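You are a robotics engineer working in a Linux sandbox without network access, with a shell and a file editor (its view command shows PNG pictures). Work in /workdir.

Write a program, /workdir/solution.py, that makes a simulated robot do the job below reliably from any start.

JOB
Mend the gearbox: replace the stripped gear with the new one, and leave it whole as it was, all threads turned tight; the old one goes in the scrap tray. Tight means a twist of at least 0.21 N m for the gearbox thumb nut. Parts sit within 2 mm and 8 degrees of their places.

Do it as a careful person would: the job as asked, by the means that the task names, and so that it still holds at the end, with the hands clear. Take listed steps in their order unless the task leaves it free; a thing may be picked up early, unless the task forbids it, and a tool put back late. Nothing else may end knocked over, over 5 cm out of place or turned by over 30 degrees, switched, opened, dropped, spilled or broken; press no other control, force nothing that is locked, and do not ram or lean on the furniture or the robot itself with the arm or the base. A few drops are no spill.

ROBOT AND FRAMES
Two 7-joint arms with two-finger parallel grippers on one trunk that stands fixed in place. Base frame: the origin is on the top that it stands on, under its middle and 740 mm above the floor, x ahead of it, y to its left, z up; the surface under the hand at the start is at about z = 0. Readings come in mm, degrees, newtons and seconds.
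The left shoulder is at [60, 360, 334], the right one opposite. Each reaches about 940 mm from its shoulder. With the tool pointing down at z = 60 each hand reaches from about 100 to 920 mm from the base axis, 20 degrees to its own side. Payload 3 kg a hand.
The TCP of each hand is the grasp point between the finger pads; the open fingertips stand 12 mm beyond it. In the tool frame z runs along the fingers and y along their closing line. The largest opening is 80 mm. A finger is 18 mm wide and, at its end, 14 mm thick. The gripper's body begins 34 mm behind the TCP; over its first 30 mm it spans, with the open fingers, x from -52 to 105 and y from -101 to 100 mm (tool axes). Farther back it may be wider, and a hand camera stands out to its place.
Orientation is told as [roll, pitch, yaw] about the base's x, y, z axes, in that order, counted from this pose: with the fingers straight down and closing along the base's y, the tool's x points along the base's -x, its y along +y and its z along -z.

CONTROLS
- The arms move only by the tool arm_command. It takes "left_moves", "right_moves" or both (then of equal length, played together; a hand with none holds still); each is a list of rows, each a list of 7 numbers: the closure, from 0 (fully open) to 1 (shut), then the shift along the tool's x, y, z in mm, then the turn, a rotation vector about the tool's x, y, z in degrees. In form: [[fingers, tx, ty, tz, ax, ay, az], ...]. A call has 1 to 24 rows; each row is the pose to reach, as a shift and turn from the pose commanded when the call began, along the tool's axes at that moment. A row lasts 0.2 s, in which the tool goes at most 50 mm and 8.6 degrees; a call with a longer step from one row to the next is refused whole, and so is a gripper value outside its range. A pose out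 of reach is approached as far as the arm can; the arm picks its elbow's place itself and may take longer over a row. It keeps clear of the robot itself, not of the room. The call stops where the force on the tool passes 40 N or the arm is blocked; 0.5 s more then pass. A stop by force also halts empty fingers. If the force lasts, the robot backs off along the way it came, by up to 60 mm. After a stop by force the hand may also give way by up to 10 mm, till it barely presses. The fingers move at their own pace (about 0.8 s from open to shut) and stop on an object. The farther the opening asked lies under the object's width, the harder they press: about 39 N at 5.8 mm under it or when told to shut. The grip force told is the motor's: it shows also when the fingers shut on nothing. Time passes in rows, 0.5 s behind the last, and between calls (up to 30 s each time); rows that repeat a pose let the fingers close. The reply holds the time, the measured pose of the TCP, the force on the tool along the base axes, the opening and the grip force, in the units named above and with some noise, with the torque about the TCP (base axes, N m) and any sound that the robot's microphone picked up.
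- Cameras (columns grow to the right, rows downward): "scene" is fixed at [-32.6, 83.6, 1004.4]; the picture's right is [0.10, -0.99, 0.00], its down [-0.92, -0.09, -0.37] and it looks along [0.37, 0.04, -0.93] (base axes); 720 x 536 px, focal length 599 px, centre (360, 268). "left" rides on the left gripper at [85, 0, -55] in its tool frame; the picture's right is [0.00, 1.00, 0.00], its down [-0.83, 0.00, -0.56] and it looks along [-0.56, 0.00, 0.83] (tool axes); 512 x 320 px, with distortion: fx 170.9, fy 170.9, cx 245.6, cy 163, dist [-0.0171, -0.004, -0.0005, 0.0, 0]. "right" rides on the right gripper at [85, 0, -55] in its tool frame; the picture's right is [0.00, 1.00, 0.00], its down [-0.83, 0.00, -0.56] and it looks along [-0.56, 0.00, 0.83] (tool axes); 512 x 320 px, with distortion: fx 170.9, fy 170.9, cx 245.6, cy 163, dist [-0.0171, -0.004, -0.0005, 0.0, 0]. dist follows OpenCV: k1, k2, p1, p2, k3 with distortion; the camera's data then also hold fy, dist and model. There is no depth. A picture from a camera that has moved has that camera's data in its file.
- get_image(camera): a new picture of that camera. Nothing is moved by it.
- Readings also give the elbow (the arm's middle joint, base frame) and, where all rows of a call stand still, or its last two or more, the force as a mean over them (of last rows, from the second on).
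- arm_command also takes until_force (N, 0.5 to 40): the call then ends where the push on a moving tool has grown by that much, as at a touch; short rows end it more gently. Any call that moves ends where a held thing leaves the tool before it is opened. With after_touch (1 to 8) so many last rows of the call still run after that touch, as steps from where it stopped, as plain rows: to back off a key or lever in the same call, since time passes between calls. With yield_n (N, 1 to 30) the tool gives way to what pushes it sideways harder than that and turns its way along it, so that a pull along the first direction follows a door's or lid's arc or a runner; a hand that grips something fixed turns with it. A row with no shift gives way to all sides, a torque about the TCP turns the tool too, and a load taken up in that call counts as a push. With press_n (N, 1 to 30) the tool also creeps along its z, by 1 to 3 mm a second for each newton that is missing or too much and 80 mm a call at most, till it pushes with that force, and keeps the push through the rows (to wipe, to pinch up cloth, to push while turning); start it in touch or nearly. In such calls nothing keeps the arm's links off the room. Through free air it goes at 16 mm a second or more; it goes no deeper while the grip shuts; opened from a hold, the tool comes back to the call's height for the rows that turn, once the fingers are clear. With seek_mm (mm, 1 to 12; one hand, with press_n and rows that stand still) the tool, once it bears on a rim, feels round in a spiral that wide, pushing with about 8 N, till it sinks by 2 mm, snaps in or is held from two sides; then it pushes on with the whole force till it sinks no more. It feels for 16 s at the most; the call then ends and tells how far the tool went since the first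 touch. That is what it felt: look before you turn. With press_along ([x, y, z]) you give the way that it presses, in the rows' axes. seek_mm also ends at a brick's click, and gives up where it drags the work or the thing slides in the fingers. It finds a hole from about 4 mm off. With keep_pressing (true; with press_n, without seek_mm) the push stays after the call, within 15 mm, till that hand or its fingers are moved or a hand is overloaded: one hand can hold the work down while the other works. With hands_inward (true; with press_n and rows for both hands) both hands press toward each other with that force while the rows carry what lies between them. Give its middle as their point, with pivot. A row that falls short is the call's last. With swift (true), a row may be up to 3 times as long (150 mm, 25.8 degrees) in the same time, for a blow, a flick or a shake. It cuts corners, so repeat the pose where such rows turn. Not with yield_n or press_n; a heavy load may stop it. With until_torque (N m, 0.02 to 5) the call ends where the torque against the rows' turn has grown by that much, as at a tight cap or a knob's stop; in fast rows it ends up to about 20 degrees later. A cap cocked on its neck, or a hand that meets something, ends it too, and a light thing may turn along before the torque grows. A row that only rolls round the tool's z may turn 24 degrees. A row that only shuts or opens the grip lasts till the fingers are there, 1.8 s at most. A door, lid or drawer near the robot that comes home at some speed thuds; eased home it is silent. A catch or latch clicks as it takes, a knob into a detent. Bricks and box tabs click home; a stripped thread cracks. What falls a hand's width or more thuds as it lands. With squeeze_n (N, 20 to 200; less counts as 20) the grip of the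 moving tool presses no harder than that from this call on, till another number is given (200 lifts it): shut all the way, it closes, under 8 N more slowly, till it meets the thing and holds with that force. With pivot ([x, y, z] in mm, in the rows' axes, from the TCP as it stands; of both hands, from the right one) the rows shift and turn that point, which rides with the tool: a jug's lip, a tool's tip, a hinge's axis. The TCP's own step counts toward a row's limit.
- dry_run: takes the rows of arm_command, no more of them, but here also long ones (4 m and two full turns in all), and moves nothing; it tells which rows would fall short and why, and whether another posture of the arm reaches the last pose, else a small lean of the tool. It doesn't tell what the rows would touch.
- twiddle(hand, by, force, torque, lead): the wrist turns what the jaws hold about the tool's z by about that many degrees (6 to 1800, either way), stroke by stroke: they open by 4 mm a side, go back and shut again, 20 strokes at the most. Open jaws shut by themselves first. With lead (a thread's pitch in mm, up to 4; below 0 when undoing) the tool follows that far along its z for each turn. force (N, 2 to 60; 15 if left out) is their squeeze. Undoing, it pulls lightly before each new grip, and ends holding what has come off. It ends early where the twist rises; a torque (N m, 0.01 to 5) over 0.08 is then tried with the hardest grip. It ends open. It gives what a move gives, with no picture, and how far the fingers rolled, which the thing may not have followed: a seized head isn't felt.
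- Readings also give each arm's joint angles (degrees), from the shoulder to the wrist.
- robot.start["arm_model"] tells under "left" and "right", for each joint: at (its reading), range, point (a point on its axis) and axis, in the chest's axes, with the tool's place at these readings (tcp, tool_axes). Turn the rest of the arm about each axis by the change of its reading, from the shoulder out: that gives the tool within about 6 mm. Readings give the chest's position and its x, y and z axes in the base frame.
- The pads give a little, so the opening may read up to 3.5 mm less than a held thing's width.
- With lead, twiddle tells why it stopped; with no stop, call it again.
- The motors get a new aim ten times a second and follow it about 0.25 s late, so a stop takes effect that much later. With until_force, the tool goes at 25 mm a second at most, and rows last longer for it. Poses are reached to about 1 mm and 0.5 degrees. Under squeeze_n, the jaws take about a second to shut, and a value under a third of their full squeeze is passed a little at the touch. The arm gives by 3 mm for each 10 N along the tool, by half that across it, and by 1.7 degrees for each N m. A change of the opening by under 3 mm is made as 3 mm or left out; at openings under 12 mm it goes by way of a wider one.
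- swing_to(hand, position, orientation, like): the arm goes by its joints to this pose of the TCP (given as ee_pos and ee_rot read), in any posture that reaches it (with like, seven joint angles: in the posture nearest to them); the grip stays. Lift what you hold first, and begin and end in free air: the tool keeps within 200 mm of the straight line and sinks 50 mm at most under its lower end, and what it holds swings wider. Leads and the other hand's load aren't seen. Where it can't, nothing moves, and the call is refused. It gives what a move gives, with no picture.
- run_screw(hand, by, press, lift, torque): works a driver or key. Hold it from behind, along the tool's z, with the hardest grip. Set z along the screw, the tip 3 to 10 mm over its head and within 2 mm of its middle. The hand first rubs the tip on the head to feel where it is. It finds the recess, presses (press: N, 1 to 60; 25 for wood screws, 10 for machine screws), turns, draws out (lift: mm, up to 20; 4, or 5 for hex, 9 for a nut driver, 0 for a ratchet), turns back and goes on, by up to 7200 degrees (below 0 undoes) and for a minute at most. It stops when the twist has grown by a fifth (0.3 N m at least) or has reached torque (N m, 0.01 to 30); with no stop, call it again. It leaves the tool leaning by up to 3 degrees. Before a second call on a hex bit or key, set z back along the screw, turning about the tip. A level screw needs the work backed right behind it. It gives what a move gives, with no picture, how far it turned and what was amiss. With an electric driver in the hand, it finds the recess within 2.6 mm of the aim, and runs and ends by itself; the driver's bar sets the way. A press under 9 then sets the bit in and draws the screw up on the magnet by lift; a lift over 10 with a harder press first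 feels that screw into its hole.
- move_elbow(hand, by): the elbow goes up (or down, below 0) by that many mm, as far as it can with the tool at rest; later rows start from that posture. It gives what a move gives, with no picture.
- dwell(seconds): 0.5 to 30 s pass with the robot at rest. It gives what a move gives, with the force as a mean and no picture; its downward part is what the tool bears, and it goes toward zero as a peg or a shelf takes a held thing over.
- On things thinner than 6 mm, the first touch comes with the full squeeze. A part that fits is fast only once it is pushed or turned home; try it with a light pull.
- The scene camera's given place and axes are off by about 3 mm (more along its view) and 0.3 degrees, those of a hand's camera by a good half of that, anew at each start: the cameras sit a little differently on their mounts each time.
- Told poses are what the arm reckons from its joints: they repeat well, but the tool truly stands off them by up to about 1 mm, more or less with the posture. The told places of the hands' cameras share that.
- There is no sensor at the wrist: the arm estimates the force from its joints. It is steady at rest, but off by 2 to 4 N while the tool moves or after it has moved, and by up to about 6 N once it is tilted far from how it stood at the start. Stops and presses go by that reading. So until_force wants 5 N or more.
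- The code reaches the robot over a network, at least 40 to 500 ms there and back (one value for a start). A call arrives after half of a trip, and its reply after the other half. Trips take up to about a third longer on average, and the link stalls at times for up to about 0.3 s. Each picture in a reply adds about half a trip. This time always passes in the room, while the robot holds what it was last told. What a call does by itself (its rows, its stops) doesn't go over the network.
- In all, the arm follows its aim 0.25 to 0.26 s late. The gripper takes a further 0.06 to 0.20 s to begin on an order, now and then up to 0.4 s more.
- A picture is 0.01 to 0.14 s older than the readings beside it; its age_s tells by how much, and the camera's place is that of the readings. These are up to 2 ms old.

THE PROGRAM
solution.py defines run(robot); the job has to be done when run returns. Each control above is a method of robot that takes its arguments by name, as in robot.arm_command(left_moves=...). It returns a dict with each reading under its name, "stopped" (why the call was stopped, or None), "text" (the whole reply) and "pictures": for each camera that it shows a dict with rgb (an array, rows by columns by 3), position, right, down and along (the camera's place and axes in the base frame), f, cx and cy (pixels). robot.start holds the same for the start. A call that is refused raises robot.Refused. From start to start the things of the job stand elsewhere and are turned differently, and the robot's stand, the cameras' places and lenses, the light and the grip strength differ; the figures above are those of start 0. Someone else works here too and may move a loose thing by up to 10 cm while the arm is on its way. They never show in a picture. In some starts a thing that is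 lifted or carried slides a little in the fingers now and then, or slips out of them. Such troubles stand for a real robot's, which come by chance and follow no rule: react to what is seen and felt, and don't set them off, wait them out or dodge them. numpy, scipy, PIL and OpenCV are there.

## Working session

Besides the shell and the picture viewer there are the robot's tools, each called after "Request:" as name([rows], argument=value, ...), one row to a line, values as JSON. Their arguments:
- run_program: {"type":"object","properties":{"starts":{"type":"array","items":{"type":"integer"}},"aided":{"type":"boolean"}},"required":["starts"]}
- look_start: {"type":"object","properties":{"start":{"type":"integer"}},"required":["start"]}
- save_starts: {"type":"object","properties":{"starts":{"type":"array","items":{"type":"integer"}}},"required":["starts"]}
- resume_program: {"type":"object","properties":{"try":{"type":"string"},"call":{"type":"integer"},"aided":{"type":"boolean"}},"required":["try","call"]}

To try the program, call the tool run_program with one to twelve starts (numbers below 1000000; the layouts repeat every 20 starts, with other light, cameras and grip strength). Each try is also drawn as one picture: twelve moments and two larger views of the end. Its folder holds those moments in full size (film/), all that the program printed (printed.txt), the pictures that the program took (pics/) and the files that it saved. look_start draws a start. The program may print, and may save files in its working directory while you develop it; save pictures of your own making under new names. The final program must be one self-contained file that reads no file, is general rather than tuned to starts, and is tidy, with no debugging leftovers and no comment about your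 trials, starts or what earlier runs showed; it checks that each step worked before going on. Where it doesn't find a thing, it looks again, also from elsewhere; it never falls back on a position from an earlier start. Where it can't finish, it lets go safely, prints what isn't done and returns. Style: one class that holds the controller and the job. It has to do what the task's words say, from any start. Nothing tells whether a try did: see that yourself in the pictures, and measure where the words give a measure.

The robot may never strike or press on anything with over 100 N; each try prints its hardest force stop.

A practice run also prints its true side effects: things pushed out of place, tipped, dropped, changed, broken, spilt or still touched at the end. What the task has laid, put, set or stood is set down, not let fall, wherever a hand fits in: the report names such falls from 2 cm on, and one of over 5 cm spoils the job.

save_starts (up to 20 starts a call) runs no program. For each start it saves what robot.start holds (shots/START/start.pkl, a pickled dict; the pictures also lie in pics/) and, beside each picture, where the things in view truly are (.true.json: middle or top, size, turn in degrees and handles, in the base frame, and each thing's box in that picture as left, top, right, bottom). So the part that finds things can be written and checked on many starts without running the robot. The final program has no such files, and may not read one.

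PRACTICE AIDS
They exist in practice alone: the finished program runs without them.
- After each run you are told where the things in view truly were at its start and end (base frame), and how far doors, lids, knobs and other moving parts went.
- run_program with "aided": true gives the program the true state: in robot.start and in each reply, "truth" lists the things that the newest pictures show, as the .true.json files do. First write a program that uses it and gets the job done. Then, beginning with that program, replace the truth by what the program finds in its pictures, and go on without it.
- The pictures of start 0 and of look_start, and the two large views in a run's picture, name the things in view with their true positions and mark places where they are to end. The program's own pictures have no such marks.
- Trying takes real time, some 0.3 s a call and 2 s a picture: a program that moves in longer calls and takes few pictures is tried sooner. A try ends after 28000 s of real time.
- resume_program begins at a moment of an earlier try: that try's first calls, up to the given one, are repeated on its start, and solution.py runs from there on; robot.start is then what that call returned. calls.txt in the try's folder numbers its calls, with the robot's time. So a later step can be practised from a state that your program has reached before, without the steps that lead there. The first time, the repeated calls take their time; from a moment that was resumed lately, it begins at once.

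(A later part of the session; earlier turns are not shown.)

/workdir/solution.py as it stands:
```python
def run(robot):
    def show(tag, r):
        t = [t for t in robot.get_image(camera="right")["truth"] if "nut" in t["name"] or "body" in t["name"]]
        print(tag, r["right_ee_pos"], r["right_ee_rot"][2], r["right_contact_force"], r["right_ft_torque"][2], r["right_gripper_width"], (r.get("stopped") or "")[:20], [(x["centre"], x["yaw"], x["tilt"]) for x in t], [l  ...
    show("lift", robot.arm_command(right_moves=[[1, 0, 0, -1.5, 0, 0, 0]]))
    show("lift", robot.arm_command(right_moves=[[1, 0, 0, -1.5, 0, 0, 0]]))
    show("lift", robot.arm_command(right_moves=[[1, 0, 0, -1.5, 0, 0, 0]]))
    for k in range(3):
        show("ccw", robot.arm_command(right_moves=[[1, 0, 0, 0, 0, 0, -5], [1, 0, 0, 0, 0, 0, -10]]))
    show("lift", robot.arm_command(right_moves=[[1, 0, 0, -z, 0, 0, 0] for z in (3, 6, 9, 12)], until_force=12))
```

```bash
cd /workdir; ls; ls runs | tail -15; wc -l dev/core.py dev/job.py; cat dev/mk.sh
```

```text
dev
pics
runs
shots
solution.py
start0
045_start152
045_start153
045_start154
045_start155
045_start156
045_start157
046_start155
047_start155
048_start155
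049_start155
050_start155
051_start155
052_start155
053_start155
054_start155
  545 dev/core.py
  882 dev/job.py
 1427 total
#!/bin/bash
cd /workdir/dev; cat core.py job.py > full.py
if [ "$1" = final ]; then cp full.py ../solution.py; else cat full.py dbg.py > ../solution.py; fi
python -m pyflakes full.py 2>/dev/null; python -c "import full"
```

```bash
cd /workdir; cat dev/job.py | head -520
```

```text
# ---------------------------------------------------------------- the controller and the job

SIDES = {"left": 1, "right": -1}
OTHER = {"left": "right", "right": "left"}
SHOULDERS = {hand: np.array([60.0, 360.0 * side]) for hand, side in SIDES.items()}
TRAVEL_HEIGHT, SURVEY_HEIGHT = 120.0, 330.0
GATE = np.array([350.0, 0.0, 170.0])  # between the shoulders: here an arm rises or comes down
REST, REST_POSTURE = np.array([540.0, 330.0, 570.0]), [0, -10, 0, 95, 0, 95, 0]
# Where the hands meet to pass a part over, and how they stand there: face to face, with crossed fingers.
MEETING = np.array([400.0, 0.0, 290.0])
FACING = {"left": np.array([[-1.0, 0, 0], [0, 0, -1], [0, -1, 0]]),
          "right": np.array([[0.0, 1, 0], [0, 0, 1], [1, 0, 0]])}
AREA = np.array([310.0, 0.0]), np.array([300.0, 560.0])
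SURVEY_POINTS = [(350, -50), (350, 120), (400, -130), (300, 20)]
GRIP_AXES = np.array([[0.0, 1, 0], [1, 0, 0], [0, 0, -1]])  # of a part held upright, in the tool's frame
PITCHES = range(-36, 61, 4)
APPROACH = 25.0
RAKE, RAKE_LENGTH = 16.0, 60.0  # the opening of the fingers and their way
SHUT, LIGHT_GRIP = 0, NUT.width - 2
TIGHT, TIGHT_ENOUGH = 0.36, 0.27  # N m
ATTEMPTS = 14

# Points on the palm, the camera and the wrist, in the tool's frame.
HAND = np.array([[x, y, np.interp(x, (-52, -44, 72, 105), (-45, -34, -34, -56))]
                 for x in np.linspace(-52, 105, 22) for y in np.linspace(-101, 101, 28)]
                + [[*xy, z] for xy in ring(56) for z in range(-220, -60, 20)])

# A tool pose, the pose and the width that a part has in the fingers there, by how much more they
# open on the way, and how welcome all that is.
Grip = namedtuple("Grip", "tool grasp width play bonus")


def fingers(opening):
    """Points on the fingers, which spread toward the palm, in the tool's frame."""
    depths = np.arange(12, -27, -6)
    inner, outer = np.interp(depths, (-26, -7), (12, 0)), np.interp(depths, (-26, -7, 12), (35, 16, 14))
    return np.array([[x, side * (opening / 2 + y), z] for side, x in product((1, -1), (-9, -3, 3, 9))
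                     for z, *faces in zip(depths, inner, outer) for y in np.linspace(*faces, 3)])


def way_up(tool):
    """The steepest direction in which the fingers can slide off a part."""
    way = UP - tool.R[2, 1] * tool.R[:, 1]
    return way / way[2]


def disorder(angle):
    """How far a part at this tilt is from upright, or else from upside down, where it can be passed over."""
    return min(angle, 225 - angle)


def is_high(pose):
    return pose.p[2] > GATE[2] + 30


class Mishap(Exception):
    """A step has gone wrong, and may be tried again."""


class GearboxMender:
    """Works with one arm at a time, while the other waits high up."""

    def __init__(self, robot):
        self.robot, self.readings = robot, robot.start
        self.rigs, self.mounts, self.openings = {}, {}, {}
        for self.hand in SIDES:
            picture, tool = robot.start["pictures"][self.hand], self.tool()
            self.rigs[self.hand] = Pose(to_local(tool, np.array(picture["position"])), camera_axes(picture) @ tool.R)
            self.openings[self.hand] = 80.0
        self.places = {}
        self.held = self.grasp = self.width = self.dropped = None
        self.free_mat = self.room = self.open_table = None
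        self.views, self.tried_grips, self.searched = [], [], []
        self.in_doubt = False  # whether the part at hand may have tumbled
        self.regrips = 0       # how often it was set down again for want of a square grip

    # ------------------------------------------------------------ moving

    def reading(self, name):
        return self.readings[f"{self.hand}_{name}"]

    def tool(self):
        R = Rotation.from_euler("xyz", self.reading("ee_rot"), degrees=True).as_matrix()
        return Pose(np.array(self.reading("ee_pos"), float), R @ TOOL_DOWN)

    def call(self, control, **arguments):
        try:
            self.readings = getattr(self.robot, control)(**arguments)
        except self.robot.Refused as refusal:
            raise Mishap(f"a move was refused: {refusal}") from refusal

    def command(self, rows, **options):
        """Play rows of opening, shift and turn; tells why they were stopped, if they were."""
        moves = [[1 - opening / 80, *map(float, motion)] for opening, *motion in rows]
        self.call("arm_command", **{f"{self.hand}_moves": moves}, **options)
        self.openings[self.hand] = rows[-1][0]
        if self.held:
            part = self.held
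            self.places[part] = compose(self.tool(), self.grasp)
            if self.reading("gripper_width") < max(self.width - 5, 2):
                self.held, self.dropped = None, part
                raise Mishap(f"the {part.name} has slipped out of the fingers")
        return self.readings["stopped"]

    def roll(self, angles, **options):
        """Turn about the tool's axis through these angles, clockwise as seen from above."""
        return self.command([(self.openings[self.hand], 0, 0, 0, 0, 0, angle) for angle in angles], **options)

    def set_fingers(self, opening):
        self.command([(opening, 0, 0, 0, 0, 0, 0)])

    def follow(self, waypoints, step=40, **options):
        """Go in straight lines through the waypoints; tells why the arm was stopped, if it was."""
        start = last = self.tool()
        path = []
        for goal in waypoints:
            distance, angle = gap(last, goal)
            count = int(max(distance / step, angle / 8)) + 1
            path += [between(last, goal, k / count) for k in range(1, count + 1)]
            last = goal
        while path:
            leg, path = path[:22], path[22:]
            steps = [compose(inverse(start), pose) for pose in leg]
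            if stopped := self.command([(self.openings[self.hand], *p, *turn_vector(R)) for p, R in steps], **options):
                return stopped
            start = leg[-1]
        return None

    def go(self, waypoints, **options):
        if self.follow(waypoints, **options) or self.miss(waypoints[-1]) > 8:
            raise Mishap("the hand did not get where it was sent")

    def feel(self, shift, step=1.5, force=7):
        """Go slowly by a shift in the base frame; tells whether something was met on the way."""
        tool = self.tool()
        return bool(self.follow([Pose(tool.p + shift, tool.R)], step, until_force=force))

    def miss(self, goal):
        return max(gap(self.tool(), goal))

    def settle(self, goal):
        """Go to a pose nearby and correct what the arm has missed it by."""
        self.follow([goal], 10)
        for _ in range(3):
            tool = self.tool()
            if apart(tool, goal) < 0.5 and self.miss(goal) < 1.2:
                return
            if np.linalg.norm(self.reading("contact_force")) > 14:
                raise Mishap("the hand has met something")
            self.follow([between(tool, goal, 0.6)])
        if self.miss(goal) > 2.5:
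            raise Mishap("the hand cannot be set in place")

    def reach_margin(self, xy, hand=None):
        """How far points lie inside the ring that an arm works well in."""
        radius = np.linalg.norm(xy[..., :2] - SHOULDERS[hand or self.hand], axis=-1)
        return np.minimum(radius - 325, 790 - radius)

    def easy_yaw(self, xy):
        """The tool's yaw at a point with the wrist in the middle of its range."""
        return bearing(xy[:2] - SHOULDERS[self.hand]) - 12 * SIDES[self.hand]

    def at_ease(self, point):
        return pointing_down(point[:2], point[2], self.easy_yaw(point))

    def wrist_turn(self, pose):
        """How far a pose is turned from the easy yaw; the wrist goes farther one way than the other."""
        middle = -33 * SIDES[self.hand]
        return middle + wrap(heading(pose.R @ TOOL_DOWN) - self.easy_yaw(pose.p) - middle)

    def strain(self, pose):
        """How awkward a pose is for the wrist: it turns within limits, and leans best away from the shoulder."""
        turned = -SIDES[self.hand] * self.wrist_turn(pose)
        outward, sideways, _ = np.degrees(-pose.R[:, 2]) @ turn(bearing(pose.p[:2] - SHOULDERS[self.hand]) * UP)
        return (np.interp(turned, (-147, -115, -97, -67, 0, 67, 97, 185, 213), (600, 130, 35, 4, 0, 4, 35, 75, 600))
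                + 8 * max(-outward - 6, 0) + 0.04 * sideways ** 2 + 5 * max(-self.reach_margin(backed(pose, 220).p), 0))

    def raise_elbow(self):
        """Bring the elbow back to the top if it has swung out, where it could meet a wall."""
        tool, shoulder = self.tool(), SHOULDERS[self.hand]
        sideways = direction(bearing(tool.p[:2] - shoulder) + 90) @ (self.reading("elbow")[:2] - shoulder)
        if abs(sideways) > 90 and tilt(tool) > 170:
            self.call("move_elbow", hand=self.hand, by=200)

    def travel(self, goal):
        """Go up, across above all things and wide of the shoulder, and then gently down to a pose."""
        start = self.tool()
        up, down = (raised(pose, max(TRAVEL_HEIGHT - pose.p[2], 0)) for pose in (start, goal))
        # A repeated pose keeps the arm from cutting the corner there.
        waypoints = [up, up] if up.p[2] > start.p[2] + 3 else []
        wrist_turns = self.wrist_turn(start), self.wrist_turn(goal)
        changes_level = is_high(start) != is_high(goal)
        if changes_level or apart(start, goal) > 60 or np.ptp(wrist_turns) > 120:
            middle = GATE if changes_level else (up.p + down.p) / 2
            xy = away_from(SHOULDERS[self.hand], middle[:2], 330)
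            waypoints.append(pointing_down(xy, middle[2], self.easy_yaw(xy) + np.mean(wrist_turns)))
        self.go([*waypoints, down])
        self.raise_elbow()
        if goal.p[2] < down.p[2] - 3:
            self.go([goal], step=5, until_force=14)

    def rest(self):
        """Take the arm out of the other's way, with its elbow tucked in."""
        if not is_high(self.tool()):
            self.travel(self.at_ease(GATE))
        place = REST * [1, SIDES[self.hand], 1]
        self.call("swing_to", hand=self.hand, position=place.tolist(), orientation=[0, 0, 0], like=REST_POSTURE)
        if np.linalg.norm(self.tool().p - place) > 20:
            raise Mishap("the arm did not get out of the way")

    def use(self, hand):
        if hand != self.hand:
            self.rest()
            self.hand, self.views = hand, []

    def best_hand(self, *poses):
        """The hand that reaches all these poses best; the one at work if it reaches them at all."""
        margins = {hand: min(self.reach_margin(pose.p, hand) for pose in poses) for hand in SIDES}
        hand = self.hand if margins[self.hand] >= 0 else max(margins, key=margins.get)
        return hand, margins[hand]

    def room_for(self, tool):
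        """How far the hand stays from tall things at a pose."""
        return self.on_map(self.room, to_base(tool, HAND)).min()

    def roomiest(self, grips, part):
        """Of these grips on a part, the one that leaves most room for fingers, palm and wrist."""
        bodies, best, best_merit = self.bodies(part), None, -np.inf
        eases = [grip.bonus - self.strain(grip.tool) for grip in grips]
        for k in np.argsort(eases)[::-1]:
            if eases[k] <= best_merit:
                break
            grip = grips[k]
            hand_gap = clearance(bodies, to_base(grip.tool, HAND)).min()
            finger_gap = clearance(bodies, to_base(grip.tool, fingers(grip.width + grip.play))).min()
            merit = (eases[k] - 60 * sum(max(gap(grip.tool, tried)) < 15 for tried in self.tried_grips)
                     + np.interp(finger_gap, (-30, 0, 2, 6), (-6000, -300, -48, 0))
                     + np.interp(hand_gap, (-70, 4, 8, 12), (-9000, -300, -50, 0))
                     + np.interp(self.room_for(grip.tool), (-200, 0, 25), (-4000, -100, 0)))
            if merit > best_merit:
                best, best_merit = grip, merit
        if best is None:
            raise Mishap(f"the {part.name} offers no grip")
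        return best

    # ------------------------------------------------------------ looking

    def look(self):
        picture = self.robot.get_image(camera=self.hand)["pictures"][self.hand]
        return make_view(picture, self.tool().p, self.rigs[self.hand], self.mounts.get(self.hand, np.zeros(6)),
                         self.reading("gripper_width") + 5)

    def bodies(self, but=None):
        return [(pose, thing.solids) for thing, pose in self.places.items() if thing is not but]

    def on_map(self, layer, points):
        cells = np.moveaxis(points[..., :2] - AREA[0] + AREA[1], -1, 0) / CELL
        return ndimage.map_coordinates(layer, cells, order=1, cval=-50)

    def on_stud(self, thing):
        return apart(self.places[thing], self.places[GEARBOX]) < 3 and tilt(self.places[thing]) < 6

    def height(self, part):
        return self.places[part].p[2] - self.places[GEARBOX].p[2]

    def seat(self, part, height=None):
        return compose(self.places[GEARBOX], upright([0, 0], part.seat if height is None else height))

    def note_gearbox(self, pose):
        """Take a new pose of the gearbox, which carries along what is on its stud."""
        motion = compose(pose, inverse(self.places[GEARBOX]))
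        for thing in [thing for thing in self.places if thing is not self.held and self.on_stud(thing)]:
            self.places[thing] = compose(motion, self.places[thing])
        self.places[GEARBOX] = pose

    def survey(self, wanted=None):
        """Find the gearbox, the trays and the free mat from high above, and the part that is wanted."""
        for xy in SURVEY_POINTS:
            self.travel(pointing_down(np.array(xy) * [1, -SIDES[self.hand]], SURVEY_HEIGHT, lean=(0, 20)))
            view = self.look()
            found = {thing: likely_places(view, thing, *AREA) for thing in (GEARBOX, SCRAP_TRAY, SPARES_TRAY)}
            found = {thing: places[0][1] for thing, places in found.items() if places and places[0][0] > 0.55}
            if GEARBOX not in found or SCRAP_TRAY not in found:
                continue
            gearbox = fit([view], GEARBOX, found.pop(GEARBOX), (4, 4, 0, 0, 0, 4), self.bodies(GEARBOX)).pose
            self.places.setdefault(GEARBOX, gearbox)
            self.note_gearbox(gearbox)
            self.places.update(found)
            self.map_table(view)
            if wanted is None:
                return
            if place := next((lead for lead in self.leads(view, wanted) if not self.was_searched(lead)), None):
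                self.places[wanted] = place
                return
        self.searched = []
        raise Mishap(f"the {wanted.name if wanted else 'gearbox or the scrap tray'} is not to be seen")

    def map_table(self, view):
        """Note how far each point is from anything on the mat, from what is foreign to the job and from tall things."""
        points = at_height(level_grid(*AREA), 0)
        bare = ndimage.median_filter(plan_view(view, "mat", points), 3) > 0.5
        foreign = ~bare & ~hidden(self.bodies(), points, camera(view)[0], 14)
        self.free_mat = distance_from(~bare)
        if self.open_table is None:
            self.open_table = distance_from(foreign)
        # Tall things are those that are wider than any part and reach to the border of the map.
        patches, _ = ndimage.label(distance_from(np.pad(foreign, 14, constant_values=True)) < -30)
        self.room = np.min([distance_from(patches == patches[0, 0])[14:-14, 14:-14] - 30]
                           + [np.linalg.norm(points[..., :2] - xy, axis=-1) - 130 for xy in SHOULDERS.values()], axis=0)

    def was_searched(self, place):
        return any(apart(place, other) < 40 for other in self.searched)

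    def leads(self, view, part):
        """The places where a picture from high above suggests a part, the likeliest first."""
        if place := self.search(view, part, *AREA, least_quality=0.2):
            yield place
        grid = level_grid(*AREA)
        shown = colour_space(view, part, at_height(grid, 10)[:, :, None], self.places[GEARBOX])[..., 0]
        shown = ndimage.gaussian_filter(shown, part.solids[-1].half_x / 4 / CELL)
        shown *= np.minimum(self.open_table, self.room) > 3
        for xy in grid[shown > 0.2][np.argsort(-shown[shown > 0.2])]:
            yield upright(xy, 0)
        if part in self.places:
            yield self.seat(part)

    def search(self, view, part, middle, half_size, least_quality=0.6):
        """Where a picture shows a part lying upright on the table; None if nowhere."""
        gearbox, fits = (self.places[GEARBOX], GEARBOX.solids), []

        def allowed(points):
            free = self.on_map(np.minimum(self.open_table, self.room) if self.in_doubt else self.room, points) > 10
            return free & ~hidden([gearbox], points, camera(view)[0])

        for score, guess in likely_places(view, part, middle, half_size, 2, allowed):
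            found = fit([view], part, guess, (3, 3, 2, 2, 2, 4 if part is BAR else 0), self.bodies(part))
            if found.quality >= least_quality:
                fits.append((score + found.quality, found.pose))
        return max(fits, key=lambda entry: entry[0])[1] if fits else None

    def search_askew(self, views, part):
        """Where pictures from several sides show a part, whichever way up it lies; None if nowhere."""
        bodies, middle = self.bodies(part), self.places[part].p[:2]
        cells = np.stack([at_height(level_grid(middle, (130, 130)), z) for z in np.arange(-5, 115, CELL)], 2)
        taken = (clearance(bodies, cells) < -1) | (cells[..., 2] < -1) | (self.on_map(self.room, cells) < -20)
        spaces = [np.where(taken, -2, colour_space(view, part, cells, self.places[GEARBOX])) for view in views]
        rate, dense = coverage(views, part, cells, spaces), ndimage.gaussian_filter(np.mean(spaces, 0), 1.5)
        model, slack = two_faced(part), np.array([4, 4, 4, 15, 15, 10 if part is BAR else 0])
        guesses = [(pose, slack / 4) for pose in lying_flat(views[0], part, middle, (130, 130))]
        for guess in climb(rate, cells[dense >= dense.max() - 0.5]):
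            rough = fit(views, model, backed(guess, rim_centre(part)[2]), slack, bodies).pose
            guesses += [(rough, slack / 2), (turned_over(part, rough), slack / 2)][:1 if part is BAR else 2]
        best, best_merit = None, 0.52
        for guess in guesses:
            pose, quality, _ = fit(views, model, *guess, bodies)
            points = to_base(pose, skin(part))
            support = min(points[:, 2].min(), clearance(bodies, points).min())
            covered = rate(to_base(pose, rim_centre(part))[None], pose.R[None])[0]
            merit = quality + 0.5 * covered - 0.06 * np.clip(abs(support) - 1.5, 0, 8)
            if merit > best_merit:
                best, best_merit = pose, merit
        return turned_over(part, best) if best and part is BAR and tilt(best) > 90 else best

    def search_stud(self, view, part):
        """Where a picture shows a part on the stud; None if it is not there."""
        slack = (0.3, 0.3, 3, 1, 1, 2 if part is BAR else 0)
        found = best_fit(fit([view], part, self.seat(part, height), slack, self.bodies(part))
                         for height in np.arange(part.seat, STUD_TOP + 2, 6))
        if found.quality < 0.6:
            return None
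        local = compose(inverse(self.places[GEARBOX]), found.pose)
        return spun(self.seat(part, max(local.p[2], part.seat)), heading(local.R))

    def search_tray(self, view):
        """Where a picture shows the scrap tray round its last place; None if nowhere."""
        found = likely_places(view, SCRAP_TRAY, self.places[SCRAP_TRAY].p[:2], (130, 130))
        return found[0][1] if found and found[0][0] >= 0.6 else None

    def viewpoint(self, place, swing=0):
        """A pose from which the camera sees a place, drawn back from tall things and into reach as far as need be."""
        yaw, inward = self.easy_yaw(place.p) + swing, toward(place.p, GATE)[:2]
        poses = [pointing_down(place.p[:2] + 25 * direction(yaw + more) + back * inward, TRAVEL_HEIGHT, yaw + more)
                 for back in range(0, 150, 15) for more in (0, 25, -25)]
        return max(poses, key=lambda pose: min(self.room_for(pose), -10) + min(self.reach_margin(pose.p), -5))

    def measure_gearbox(self, view):
        """Measure the gearbox anew from close by, unless a fallen part may be covering it."""
        found = fit([view], GEARBOX, self.places[GEARBOX], (3, 3, 0, 0, 0, 3), self.bodies(GEARBOX))
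        if found.quality >= (0.6 if self.in_doubt else 0.5):
            self.note_gearbox(found.pose)
        elif not self.in_doubt:
            self.survey()
            raise Mishap("the gearbox is not where it was")

    def measure_loose(self, view, part):
        """Measure a loose part anew, from close by and from where it was found."""
        slack = np.array([3, 3, 5, 4, 4, 3 if part is BAR else 0])
        place = fit([*self.views, view], part, self.places[part], slack, self.bodies(part)).pose
        if fit([view], part, place, slack / 4, self.bodies(part)).quality < 0.5:
            raise Mishap(f"the {part.name} is no longer where it was")
        self.places[part] = place if tilt(place) > 3 else upright(place.p[:2], max(place.p[2], 0), heading(place.R))

    def calibrate(self):
        """Learn how the hand's camera sits on its mount, from three views of the gearbox."""
        gearbox, views = self.places[GEARBOX], []
        for swing in (75, 0, -75):
            yaw = self.easy_yaw(gearbox.p) + swing
            self.travel(pointing_down(gearbox.p[:2] + 35 * direction(yaw), TRAVEL_HEIGHT, yaw))
            views.append(self.look())
        for _ in range(2):
            gearbox, quality, mount = fit(views, GEARBOX, gearbox, (5, 5, 0, 0, 0, 4), self.bodies(GEARBOX),
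                                          (2, 2, 2, 0.3, 0.3, 0.3))
        if quality < 0.6:
            self.survey()
            raise Mishap("the gearbox is not where it was")
        self.mounts[self.hand] = mount
        self.note_gearbox(gearbox)

    def examine(self, part):
        """Look for a part round its last place, from three sides if need be; None if it is not there."""
        self.views = []
        for swing in (0, 70, -70):
            self.travel(self.viewpoint(self.places[part], swing))
            view = self.look()
            self.views.append(view)
            if apart(self.places[part], self.places[GEARBOX]) < 100:
                self.measure_gearbox(view)
                if place := self.search_stud(view, part):
                    return place
            if not self.in_doubt and (place := self.search(view, part, self.places[part].p[:2], (150, 150))):
                return place
        return self.search_askew(self.views, part)

    def locate(self, part, onward):
        """Find a part from above, with the hand that is to take it on to the pose onward."""
        for _ in range(6):
            if self.was_searched(self.places[part]):
                self.survey(part)
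            hand, margin = self.best_hand(self.places[part], onward)
            self.use(hand if margin >= 0 else self.best_hand(self.places[part])[0])
            if self.hand not in self.mounts and self.reach_margin(self.places[GEARBOX].p) >= 0:
                self.calibrate()
            last = self.places[part]
            self.searched.append(last)
            if place := self.examine(part):
                change = heading(place.R.T @ last.R)
                self.places[part] = spun(place, change - wrap(change, part.period))
                if apart(place, last) < 40:
                    self.in_doubt, self.searched = tilt(place) > 5, []
                    return
                self.searched = [other for other in self.searched if apart(place, other) >= 40]
        raise Mishap(f"the {part.name} was not found")

    def holds_square(self):
        return self.width < self.held.width + 3 and gap(self.grasp, Pose(UP, GRIP_AXES))[1] < 3.5

    def measure_grasp(self, view):
        """See how the held part lies in the fingers, where it may have slid down or tipped."""
        part, tool = self.held, view["tool"]
        found = best_fit(fit([view], part, compose(tool, raised(self.grasp, slide)), (0.2, 0.1, 2, 3, 0.1, 0.1))
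                         for slide in (0, 3, 6, 9))
        seen = compose(inverse(tool), found.pose)
        if found.quality < 0.45 or tilt(seen) < 176.5:
            raise Mishap(f"the {part.name} does not lie well in the fingers")
        if abs(slide := seen.p[2] - self.grasp.p[2]) > 1.2:
            self.grasp = raised(self.grasp, slide)
        self.places[part] = compose(self.tool(), self.grasp)

    def measure_nut(self):
        view = self.look()
        self.measure_gearbox(view)
        if not (place := self.search_stud(view, NUT)):
            raise Mishap("the thumb nut is not on the stud")
        self.places[NUT] = place

    def meshing_turn(self, view):
        """The turn at which the middle gear's teeth fall between those of both its neighbours."""
        total = 0j
        for neighbour in (PINION, PLATFORM):
            phase = tooth_phase([view], neighbour, self.places[GEARBOX], self.bodies())
            total += np.exp(1j * np.radians(180 - phase * neighbour.teeth))
        return np.degrees(np.angle(total)) / 24

    # ------------------------------------------------------------ taking and putting

    def plain_grips(self, part, place, play, grasp=None):
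        """The grips along a part's axis, one for each turn that leaves it looking the same.

        The bar is best kept the way round that it was."""
        grasp = grasp or Pose(part.depth * UP, GRIP_AXES)
        return [Grip(compose(spun(place, yaw), inverse(grasp)), grasp, part.width, play,
                     150 * (part is BAR and yaw == 0)) for yaw in np.arange(0, 360, part.period)]

    def spans(self, part, place):
        """Where fingers can close on a part: the line, the middle, how far behind that the tool stays, and a bonus.

        Fingers that close along neither a diameter nor the axis turn the part in a way that is not known."""
        level, middle = at_height(direction(np.arange(0, 180, 15)), 0), skin(part)[:, 2].max() / 2 * UP
        if part is BAR:
            diameters, level = [place.R[:, 0]], []
        elif 8 < tilt(place) < 172:
            diameters = [np.cross(UP, place.R[:, 2]) / np.sin(np.radians(tilt(place)))]
        else:
            diameters, level = level, []
        kinds = [(diameters, rim_centre(part), (4, 9), 0), ([place.R[:, 2]], middle, (4, 9, 16), 0),
                 (level, middle, (4, 9), -250)]
        for along in (0, 18, -18, 34, -34) if part is BAR else (0,):
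            for axes, centre, backs, bonus in kinds:
                for axis, back in product(axes, backs):
                    yield axis, to_base(place, centre + [0, along, 0]), back, bonus - 2 * back - 0.7 * abs(along)

    def other_grips(self, part, place):
        """The grips across a loose part's rim or faces, which are the better the more they lean toward its top."""
        foot, grips = lowest(part, place), []
        for (axis, centre, back, bonus), way in product(self.spans(part, place), (1, -1)):
            roll, width = way * np.degrees(np.arcsin(np.clip(axis[2], -1, 1))), np.ptp(skin(part) @ place.R.T @ axis)
            for pitch in PITCHES if abs(roll) < 50 else ():
                tool = pointing_down(centre[:2], centre[2], bearing(way * axis) - 90, (np.clip(roll, -30, 30), pitch))
```

```bash
cd /workdir; sed -n 520,882p dev/job.py
```

```text
                tool = pointing_down(centre[:2], centre[2], bearing(way * axis) - 90, (np.clip(roll, -30, 30), pitch))
                tool = backed(tool, back)
                tool = raised(tool, max(foot + 1.5 - to_base(tool, fingers(width))[:, 2].min(), 0))
                if to_base(tool, HAND)[:, 2].min() > min(foot, TRAY_FLOOR) + 2:
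                    grasp = compose(inverse(tool), place)
                    worth = bonus - 80 - 2.5 * disorder(180 - tilt(grasp))
                    grips += [Grip(tool, grasp, width, 14, worth), Grip(tool, grasp, width, 6, worth - 25)]
        return grips

    def ways_to_grip(self, part):
        place = self.places[part]
        if self.on_stud(part):
            return self.plain_grips(part, place, part.play)
        plain = [grip._replace(bonus=grip.bonus + bonus + 200 * self.regrips) for play, bonus in ((14, 0), (6, -25))
                 for grip in self.plain_grips(part, place, play) if tilt(place) < 35]
        return plain + self.other_grips(part, place)

    def nearest(self, grips, pose):
        return min(grips, key=lambda grip: sum(gap(grip.tool, pose)))

    def is_cornered(self, part, grip):
        """Whether a part on the table is to be raked out: at every third try, beginning with that if room is short."""
        tries = sum(apart(tool, self.places[part]) < 70 for tool in self.tried_grips)
        return lowest(part, self.places[part]) < 10 and tries % 3 == (0 if self.room_for(grip.tool) < -15 else 2)

    def ways_to_rake(self, part):
        """Poses of the nearly shut fingers behind a part, on the sides that have the most open table ahead."""
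        points, rakes = to_base(self.places[part], skin(part)), []

        def openness(way):
            path = points + 2 * UP + np.multiply.outer([0.3, 0.6, 1], RAKE_LENGTH * way)[:, None]
            gaps = clearance(self.bodies(part), path).min(1)
            return min(self.on_map(self.room, path[-1]).min(), 100 + gaps[-1]) - 60 * (gaps < 0).sum()

        ways = sorted(at_height(direction(np.arange(0, 360, 15)), 0), key=openness)[-5:]
        for way, yaw, pitch in product(ways, (0, 180), PITCHES):
            tool = pointing_down(points.mean(0)[:2], 0, bearing(way) + yaw, (0, pitch))
            tool = raised(tool, points[:, 2].min() + 3 - to_base(tool, fingers(RAKE))[:, 2].min())
            tips = to_base(tool, fingers(RAKE))
            overlap = (tips[tips[:, 2] < points[:, 2].max() + 6] @ way).max() - (points @ way).min()
            if to_base(tool, HAND)[:, 2].min() > points[:, 2].max():
                rakes.append(Grip(Pose(tool.p - (overlap + 4) * way, tool.R), None, RAKE, 0, -abs(pitch)))
        return rakes

    def rake(self, part):
        """Draw a part out into the open."""
        tool, place = self.roomiest(self.ways_to_rake(part), part).tool, self.places[part]
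        self.tried_grips.append(tool)
        self.set_fingers(RAKE)
        self.travel(raised(tool, APPROACH))
        self.feel(-APPROACH * UP, step=1.2, force=8)
        self.feel(RAKE_LENGTH * toward(tool.p, to_base(place, skin(part)).mean(0)), step=4, force=10)
        self.places[part] = Pose(place.p + (self.tool().p - tool.p) * [1, 1, 0], place.R)
        self.follow([raised(self.tool(), APPROACH)], 10)

    def reach_for(self, part):
        """Set the open fingers round a part, after a last look at it from close by; tells the grip."""
        grip = self.roomiest(self.ways_to_grip(part), part)
        if self.is_cornered(part, grip):
            self.rake(part)
            raise Mishap(f"the {part.name} could not be gripped where it lay")
        self.tried_grips.append(grip.tool)
        self.set_fingers(grip.width + grip.play)
        self.travel(Pose(grip.tool.p + APPROACH * way_up(grip.tool), grip.tool.R))
        last = self.places[part]
        if self.on_stud(part):
            self.measure_gearbox(self.look())
        elif tilt(last) < 35:
            self.measure_loose(self.look(), part)
        goal = compose(self.places[part], compose(inverse(last), grip.tool))
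        goal = raised(goal, max(1 - to_base(goal, fingers(grip.width))[:, 2].min(), 0))
        self.settle(Pose(goal.p + APPROACH * way_up(goal), goal.R))
        self.feel(-APPROACH * way_up(goal), step=1.2, force=8)
        if self.tool().p[2] > goal.p[2] + 3.5:
            raise Mishap(f"the fingers met something beside the {part.name}")
        return grip

    def pick(self, part):
        grip = self.reach_for(part)
        if part is NUT and self.on_stud(part):
            self.run_nut(-1)
        self.set_fingers(SHUT)
        self.width = self.reading("gripper_width")
        if not (4 if self.in_doubt else grip.width - 5) < self.width < grip.width + (6 if self.in_doubt else 1.5):
            raise Mishap(f"the fingers did not close well on the {part.name}")
        along, _, depth = to_local(self.tool(), self.places[part].p)
        self.held, self.grasp = part, Pose(np.array([along, grip.grasp.p[1], depth]), grip.grasp.R)
        self.dropped, self.tried_grips = None, []
        self.lift()

    def lift(self):
        """Draw the held part straight up, off the gearbox or off the table."""
        part = self.held
        foot = lowest(part, self.places[part])
        if self.feel((STUD_TOP + 6 - foot if foot > BODY.top - 5 else 15) * UP, step=3, force=12):
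            self.release()
            raise Mishap(f"the {part.name} is stuck")

    def release(self):
        part, self.held = self.held, None
        self.set_fingers(self.width + 1 + part.play)

    def ways_to_set_down(self, spots, floor):
        """The held part's grips at these spots (pairs of a bonus and a point), the better the more upright it is."""
        part, tools = self.held, []
        for lean in [(0, pitch) for pitch in PITCHES] + [(24, 0), (-24, 0)]:
            tool = pointing_down([0, 0], 0, 0, lean)
            tool = raised(tool, floor - lowest(part, compose(tool, self.grasp)))
            if lean == (0, 0) or to_base(tool, HAND)[:, 2].min() > floor + 1.5:
                tools.append((disorder(tilt(compose(tool, self.grasp))), lean, tool))
        unleant = next(askew for askew, lean, _ in tools if lean == (0, 0))
        grips = []
        for (askew, _, tool), (bonus, xy), yaw in product(tools, spots, range(0, 360, 15)):
            if askew <= unleant:
                goal = compose(upright(xy, 0, yaw), tool)
                change = heading(self.places[GEARBOX].R.T @ goal.R @ self.grasp.R)
                keeps_ends = 75 * direction(change)[0] * (part is BAR)
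                grips.append(Grip(goal, self.grasp, self.width, part.play, bonus + keeps_ends - 3 * askew))
        return grips

    def set_down(self, spots, floor):
        part = self.held
        goal = self.roomiest(self.ways_to_set_down(spots, floor), part).tool
        self.travel(raised(goal, TRAVEL_HEIGHT - goal.p[2]))
        if not self.feel((goal.p[2] + 14 - TRAVEL_HEIGHT) * UP, step=5, force=10):
            self.feel(-20 * UP, step=1)
        if self.tool().p[2] > goal.p[2] + 13:
            self.tried_grips.append(goal)
            self.survey()
            raise Mishap(f"something is in the way where the {part.name} was to lie")
        self.release()

    def park(self, onward=GEARBOX):
        """Set the held part down on free mat, in reach of the hand that is to take it onward."""
        grid, gearbox = level_grid(*AREA)[::8, ::8].reshape(-1, 2), self.places[GEARBOX]
        from_gearbox = outside(BODY, to_local(gearbox, at_height(grid, 0))[:, :2])
        margins = [self.on_map(self.free_mat, grid) - (60 if self.held is BAR else 40),
                   self.on_map(self.room, grid) - 105, from_gearbox - 90]
        margins += [self.reach_margin(grid, hand) - 20 for hand in (self.hand, self.best_hand(self.places[onward])[0])]
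        margins += [np.linalg.norm(grid - place.p[:2], axis=1) - 100
                    for thing, place in self.places.items() if thing is not self.held]
        merit = np.min(margins, axis=0).clip(None, 8) - 0.06 * from_gearbox
        self.set_down([(5 * merit[k], grid[k]) for k in np.argsort(-merit)[:10]], 0)

    def pass_over(self):
        """Give a part that is held upside down to the other hand, which so gets it the right way up."""
        part, keeper, leaver = self.held, self.hand, OTHER[self.hand]
        self.travel(self.at_ease(MEETING))
        self.go([Pose(MEETING, FACING[keeper])])
        goal = backed(Pose(self.places[part].p, FACING[leaver]), part.depth)
        self.hand, self.held, self.views = leaver, None, []
        try:
            self.set_fingers(part.width + 14)
            self.go([backed(goal, 160), backed(goal, 40)])
            self.follow([goal], 3, until_force=10)
            self.set_fingers(SHUT)
            if abs(self.reading("gripper_width") - part.width) < 3.5:
                keeper, leaver = leaver, keeper
                self.grasp, self.width = Pose(part.depth * UP, GRIP_AXES), self.reading("gripper_width")
        finally:
            self.hand = leaver
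            self.set_fingers(80)
            self.follow([backed(self.tool(), 120)], 15)
            self.rest()
            self.hand, self.held = keeper, part
            self.go([self.at_ease(MEETING)])

    def scrap(self):
        for _ in range(4):
            last = self.places[SCRAP_TRAY]
            self.travel(self.viewpoint(last))
            if not (tray := self.search_tray(self.look())):
                self.survey()
                continue
            self.places[SCRAP_TRAY] = tray
            if apart(tray, last) < 25:
                return self.set_down([(0, tray.p[:2])], TRAY_FLOOR)
        raise Mishap("the scrap tray was not found")

    def fit_on(self):
        """Slide the held part down the stud to its seat; the nut is then run down its thread."""
        part = self.held
        if not self.holds_square():
            self.regrips += 1
            return self.park()
        seated = self.roomiest(self.plain_grips(part, self.seat(part), part.play, self.grasp), part).tool
        self.travel(raised(seated, STUD_TOP + 13 - part.seat))
        view = self.look()
        self.measure_gearbox(view)
        self.measure_grasp(view)
        above = spun(self.seat(part, STUD_TOP + 5), self.meshing_turn(view) if part is NEW_GEAR else 0)
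        self.settle(self.nearest(self.plain_grips(part, above, part.play, self.grasp), self.tool()).tool)

        # A part that catches stays 5 mm high on the stud's top, or 10 mm on the pins or the other gears.
        end, slack = (THREAD_START, 2.5) if part is NUT else (part.seat, 6)
        for attempt in range(1, 6):
            self.feel((end - 4 - self.height(part)) * UP)
            if self.height(part) < end + slack:
                break
            if self.height(part) < PINION.top + 4:
                self.roll(attempt * np.array([1.5, 3, 1.5, 0, -1.5, -3, -1.5, 0]), press_n=5)
            else:
                self.roll([0, 0], press_n=7, seek_mm=2 + attempt)
        else:
            self.lift()
            raise Mishap(f"the {part.name} does not go down the stud")
        if part is NUT:
            self.roll(np.linspace(0, 90 + self.wrist_turn(self.tool()), 10), press_n=4)
        self.release()
        if part is NUT:
            self.measure_nut()
            if self.height(NUT) > THREAD_START + 2.5:
                raise Mishap("the thumb nut has not reached its thread")
            self.run_nut(1)

    # ------------------------------------------------------------ the nut

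    def turn_back(self, wrist_turn, foot):
        """Open the fingers, turn the wrist back and set them level with the nut."""
        opening = NUT.width + NUT.play
        tool = self.tool()
        back, sink = self.wrist_turn(tool) - wrist_turn, tool.p[2] - self.seat(NUT, foot).p[2] - NUT.depth
        rows = [(opening, 0, 0, 0, 0, 0, angle) for angle in np.linspace(0, back, int(abs(back) / 23) + 2)]
        if self.command(rows + [(opening, 0, 0, sink, 0, 0, back)]):
            raise Mishap("the fingers met something beside the thumb nut")

    def run_nut(self, way):
        """Turn the nut by half turns until it is seen off its thread (way -1) or nearly down (way 1)."""
        end, grip, spare_strokes, near = (NUT.seat, LIGHT_GRIP, -1, 2) if way > 0 else (THREAD_START, SHUT, 2, 0.8)
        for _ in range(3):
            start = min(self.height(NUT), THREAD_START)
            for stroke in range(int(abs(end - start) / (LEAD / 2)) + spare_strokes):
                foot = min(start - way * stroke * LEAD / 2, THREAD_START)
                self.turn_back(way * 90, foot)
                catching = dict(press_n=4) if way > 0 and foot > THREAD_START - LEAD else {}
                if self.command([(grip, 0, 0, 0, 0, 0, angle) for angle in np.linspace(0, way * 180, 9)], **catching):
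                    raise Mishap("the thumb nut does not turn")
            self.turn_back(0, end)
            self.measure_nut()
            if way * (self.height(NUT) - end) < near:
                return
        raise Mishap("the thumb nut has not got to the end of its thread")

    def twist(self, angle):
        """Turn on by a little and read the torque against that."""
        self.roll([angle])
        return self.reading("ft_torque")[2]

    def tighten(self):
        """Turn the nut on in small steps; tells whether it was felt to be tight and then seen on its seat."""
        if not self.bring(NUT, GEARBOX, self.is_seated, self.fit_on):
            return False
        self.reach_for(NUT)
        for _ in range(5):
            self.turn_back(90, NUT.seat)
            idle = np.mean([self.twist(3) for _ in range(6)])
            self.set_fingers(SHUT)
            twists, strained = [0] * 4, 0
            while self.wrist_turn(self.tool()) > -90 and np.mean(twists[-4:]) < TIGHT and strained < 16:
                twists.append(self.twist(3 if max(twists[-2:]) > 0.2 else 10) - idle)
                strained += np.mean(twists[-4:]) > TIGHT_ENOUGH
            self.set_fingers(NUT.width + NUT.play)
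            if np.mean(twists[-4:]) >= TIGHT or strained >= 8:
                self.locate(NUT, self.places[GEARBOX])
                return self.is_seated(NUT, 1.3)
        return False

    # ------------------------------------------------------------ the job

    def is_aside(self, part):
        place = self.places[part]
        return tilt(place) < 10 and clearance(self.bodies(part), to_base(place, skin(part))).min() > 4

    def is_scrapped(self, part):
        tray = self.search_tray(self.views[0]) or self.places[SCRAP_TRAY]
        points = to_local(tray, to_base(self.places[part], skin(part)))
        return part is not self.dropped and np.abs(points[:, :2]).max() < 67 and points[:, 2].min() < TRAY_FLOOR + 6

    def is_seated(self, part, within=2.2):
        return self.on_stud(part) and self.height(part) < part.seat + within

    def bring(self, part, onward, arrived, deliver):
        """Tells whether a part is seen to have arrived; if it has not, takes it there or to the other hand."""
        self.locate(part, self.places[onward])
        if arrived(part):
            return True
        self.pick(part)
        if part is not OLD_GEAR and tilt(self.grasp) < 15:
            self.pass_over()
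            self.park(onward)
        elif self.best_hand(self.places[onward])[0] == self.hand:
            deliver()
        else:
            self.park(onward)
        return False

    def find_things(self):
        self.hand = "left"
        self.use("right")
        self.survey(NEW_GEAR)
        self.places.update({part: self.seat(part) for part in (NUT, BAR, OLD_GEAR)})
        return True

    def free_hand(self):
        """Get out of whatever a step that went wrong has left the hand in."""
        if not self.held and self.openings[self.hand] < NUT.width:
            self.set_fingers(max(self.reading("gripper_width"), NUT.width) + NUT.play)
        if self.in_doubt and self.tool().p[2] < TRAVEL_HEIGHT - 3:
            higher = raised(self.tool(), 12)
            self.follow([higher], 4)
            if self.miss(higher) > 6:
                self.feel(40 * toward(higher.p, GATE), step=4, force=10)
        if self.held:
            self.park()

    def attempt(self, step):
        """Repeat a step until it tells that it is done."""
        self.in_doubt, self.regrips, self.tried_grips, self.searched = False, 0, [], []
        for _ in range(ATTEMPTS):
            try:
                self.free_hand()
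                if step():
                    return True
            except Mishap as mishap:
                print(f"Trying again: {mishap}.")
                self.in_doubt = True
        return False

    def stand_clear(self):
        self.rest()
        return True

    def let_go(self):
        """Lower a part that could not be put anywhere until it touches, and leave it there."""
        try:
            self.feel(-self.tool().p[2] * UP, step=5, force=10)
            self.release()
            self.rest()
        except Mishap as mishap:
            print(f"Giving up: {mishap}.")

    def mend(self):
        steps = {
            "find the gearbox, the new gear and the scrap tray": self.find_things,
            "take off the thumb nut": partial(self.bring, NUT, GEARBOX, self.is_aside, self.park),
            "take off the bridge bar": partial(self.bring, BAR, GEARBOX, self.is_aside, self.park),
            "scrap the stripped gear": partial(self.bring, OLD_GEAR, SCRAP_TRAY, self.is_scrapped, self.scrap),
            "fit the new gear": partial(self.bring, NEW_GEAR, GEARBOX, self.is_seated, self.fit_on),
            "put the bridge bar back": partial(self.bring, BAR, GEARBOX, self.is_seated, self.fit_on),
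            "put the thumb nut back and turn it tight": self.tighten,
        }
        to_do = list(steps)
        while to_do and self.attempt(steps[to_do[0]]):
            to_do.pop(0)
        if not self.attempt(self.stand_clear):
            to_do.append("take the hand clear")
        if self.held:
            self.let_go()
        print(f"Not done: {'; '.join(to_do)}." if to_do else "The gearbox is mended.")


def run(robot):
    GearboxMender(robot).mend()
```

```bash
cd /workdir; dev/mk.sh final; cp solution.py /tmp/final_v41.py; cat runs/045_start155/calls.txt | sed -n 35,70p | cut -c1-260; cat dev/dbg.py
```

```text
35 76.1 s arm_command
36 78.7 s arm_command
37 81.7 s arm_command
38 84.5 s arm_command
39 87.7 s arm_command
40 90.2 s arm_command
41 93.4 s arm_command
42 96.0 s arm_command
43 98.7 s arm_command
44 101.3 s arm_command
45 104.0 s arm_command
46 106.6 s arm_command
47 108.6 s arm_command
48 108.6 s get_image
49 109.8 s arm_command
50 111.4 s arm_command
51 112.3 s arm_command
52 113.7 s arm_command
53 114.9 s arm_command
54 114.9 s get_image
55 115.9 s arm_command
56 116.7 s arm_command
57 116.7 s get_image
58 117.6 s arm_command
59 122.4 s arm_command
60 124.2 s arm_command
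61 126.8 s arm_command
62 130.0 s arm_command
63 131.8 s arm_command
64 133.3 s arm_command
65 134.7 s arm_command
66 136.2 s arm_command
67 136.3 s get_image
68 137.3 s arm_command
69 138.2 s arm_command
70 138.3 s get_image


# ---- development only
import time as _time
np.set_printoptions(precision=1, suppress=True, linewidth=220)
_log = open('log.txt', 'w')
def _L(*a):
    print(*a, file=_log, flush=True)
def _P(p):
    return 'None' if p is None else f"{np.round(p.p,1)} yaw {heading(p.R):.1f} tilt {tilt(p):.1f}"
_fit = fit
def fit(views, thing, guess, slack, others=(), mount_slack=(0,) * 6):
    r = _fit(views, thing, guess, slack, others, mount_slack)
    _L('      fit', thing.name, len(views), 'q %.2f' % r.quality, _P(r.pose), '| from', _P(guess), *([np.round(r.mount, 2).tolist()] if max(mount_slack) else []))
    return r
MAXM = 6
class Abort(Exception): pass
class Dev(GearboxMender):
    n = 0
    emax = 0
    def call(self, control, **o):
        try:
            return super().call(control, **o)
        finally:
            self.n += 1; t = self.tool(); rows = o.pop(self.hand + '_moves', []); r = self.readings
            E = np.array(self.reading('elbow')); self.emax = max(self.emax, E[1])
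            extra = [l for l in r['text'].split('\n') if not l.startswith(('left_', 'right_', 'chest', 't:', 'stopped')) and not any(k in l for k in ('mean', 'stops so', 'joints allow', 'head pan'))]
            _L(f"   #{self.n} t{r['t']:.0f} {self.hand[0]}", f'n{len(rows)}' if rows else control, (o if rows else '') or '', t.p, self.reading('ee_rot'), 'F', self.reading('contact_force'), 'Tz', self.reading('ft_torque')[2], 'w', self.reading('gripper_width'), 'Ey %.0f lat %.0f' % (E[1], direction(bearing(t.p[:2] - SHOULDERS[self.hand]) + 90) @ (E[:2] - SHOULDERS[self.hand])), (r['stopped'] or '').split(';')[0], *extra)
    truth = None
    def true(self, part):
        return [(t['centre'], t['tilt']) for t in self.truth or [] if part.name in t['name']]
    def twist(self, a):
        r = super().twist(a); self.tw = getattr(self, 'tw', []) + [r]; return r
    def look(self):
        v = super().look(); self.n += 1
        import pickle; pickle.dump(dict(n=self.n, hand=self.hand, tcp=self.tool().p, w=self.reading('gripper_width'), mount=v['mount'], pic={k: v[k] for k in 'rgb position right down along f fy cx cy dist'.split()}, rig=tuple(self.rigs[self.hand]), places={t.name: tuple(p) for t, p in self.places.items()}, truth=self.truth), open(f'look{self.n:03d}.pkl', 'wb')) if self.in_doubt else None
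        _L(f'   #{self.n} look', self.hand, 'w', self.reading('gripper_width'), 'tcp', v['tool'].p.tolist())
        return v
def _wrap(name):
    f = getattr(GearboxMender, name)
    def g(self, *a, **k):
        if name not in ('roomiest', 'use', 'release'): _L('>', name, *[getattr(x, 'name', '') for x in a if isinstance(x, Thing)])
        try: r = f(self, *a, **k)
        except Mishap as m:
            if name in ('bring', 'tighten', 'find_things') and m is not getattr(self, 'lastm', None): self.lastm = m; _L('!! MISHAP', m); self.mis = getattr(self, 'mis', 0) + 1
            if getattr(self, 'mis', 0) >= MAXM: raise Abort(m)
            raise
        if name in ('locate',): _L('   =', _P(self.places[a[0]]), 'mid', to_base(self.places[a[0]], a[0].solids[-1].top / 2 * UP if a[0] in (NUT, BAR) else 11 * UP), 'TRUE', self.true(a[0]))
        if name == 'roomiest': _L('   =', r.tool.p, 'turn %.0f' % self.wrist_turn(r.tool), 'lean', np.degrees(np.arcsin(r.tool.R[2, :2])), 'play',r.play,'w %.0f bonus %.0f strain %.0f' % (r.width, r.bonus, self.strain(r.tool)), 'of', len(a[0]))
        if name in ('measure_grasp', 'pick'): _L('   grasp', self.grasp.p, turn_vector(GRIP_AXES.T @ self.grasp.R))
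        if name in ('meshing_turn', 'tighten'): _L('   =', r)
        return r
    setattr(Dev, name, g)
for _n in 'rake roomiest search_askew survey calibrate locate measure_grasp meshing_turn reach_for pick lift release set_down park pass_over measure_nut scrap fit_on run_nut tighten bring use find_things'.split(): _wrap(_n)
DEV = Dev
def run(robot):
    d = DEV(robot); gi = robot.get_image
    def get_image(**k):
        r = gi(**k); d.truth = r.get('truth'); return r
    class Proxy:
        def __getattr__(self, k): return get_image if k == 'get_image' else getattr(robot, k)
    d.robot = Proxy()
    try: d.mend()
    except Abort as a: print('ABORT', a)
    print('t', d.readings['t'], 'calls', d.n, 'emax', d.emax, 'twists', getattr(d, 'tw', [])[-8:])
```

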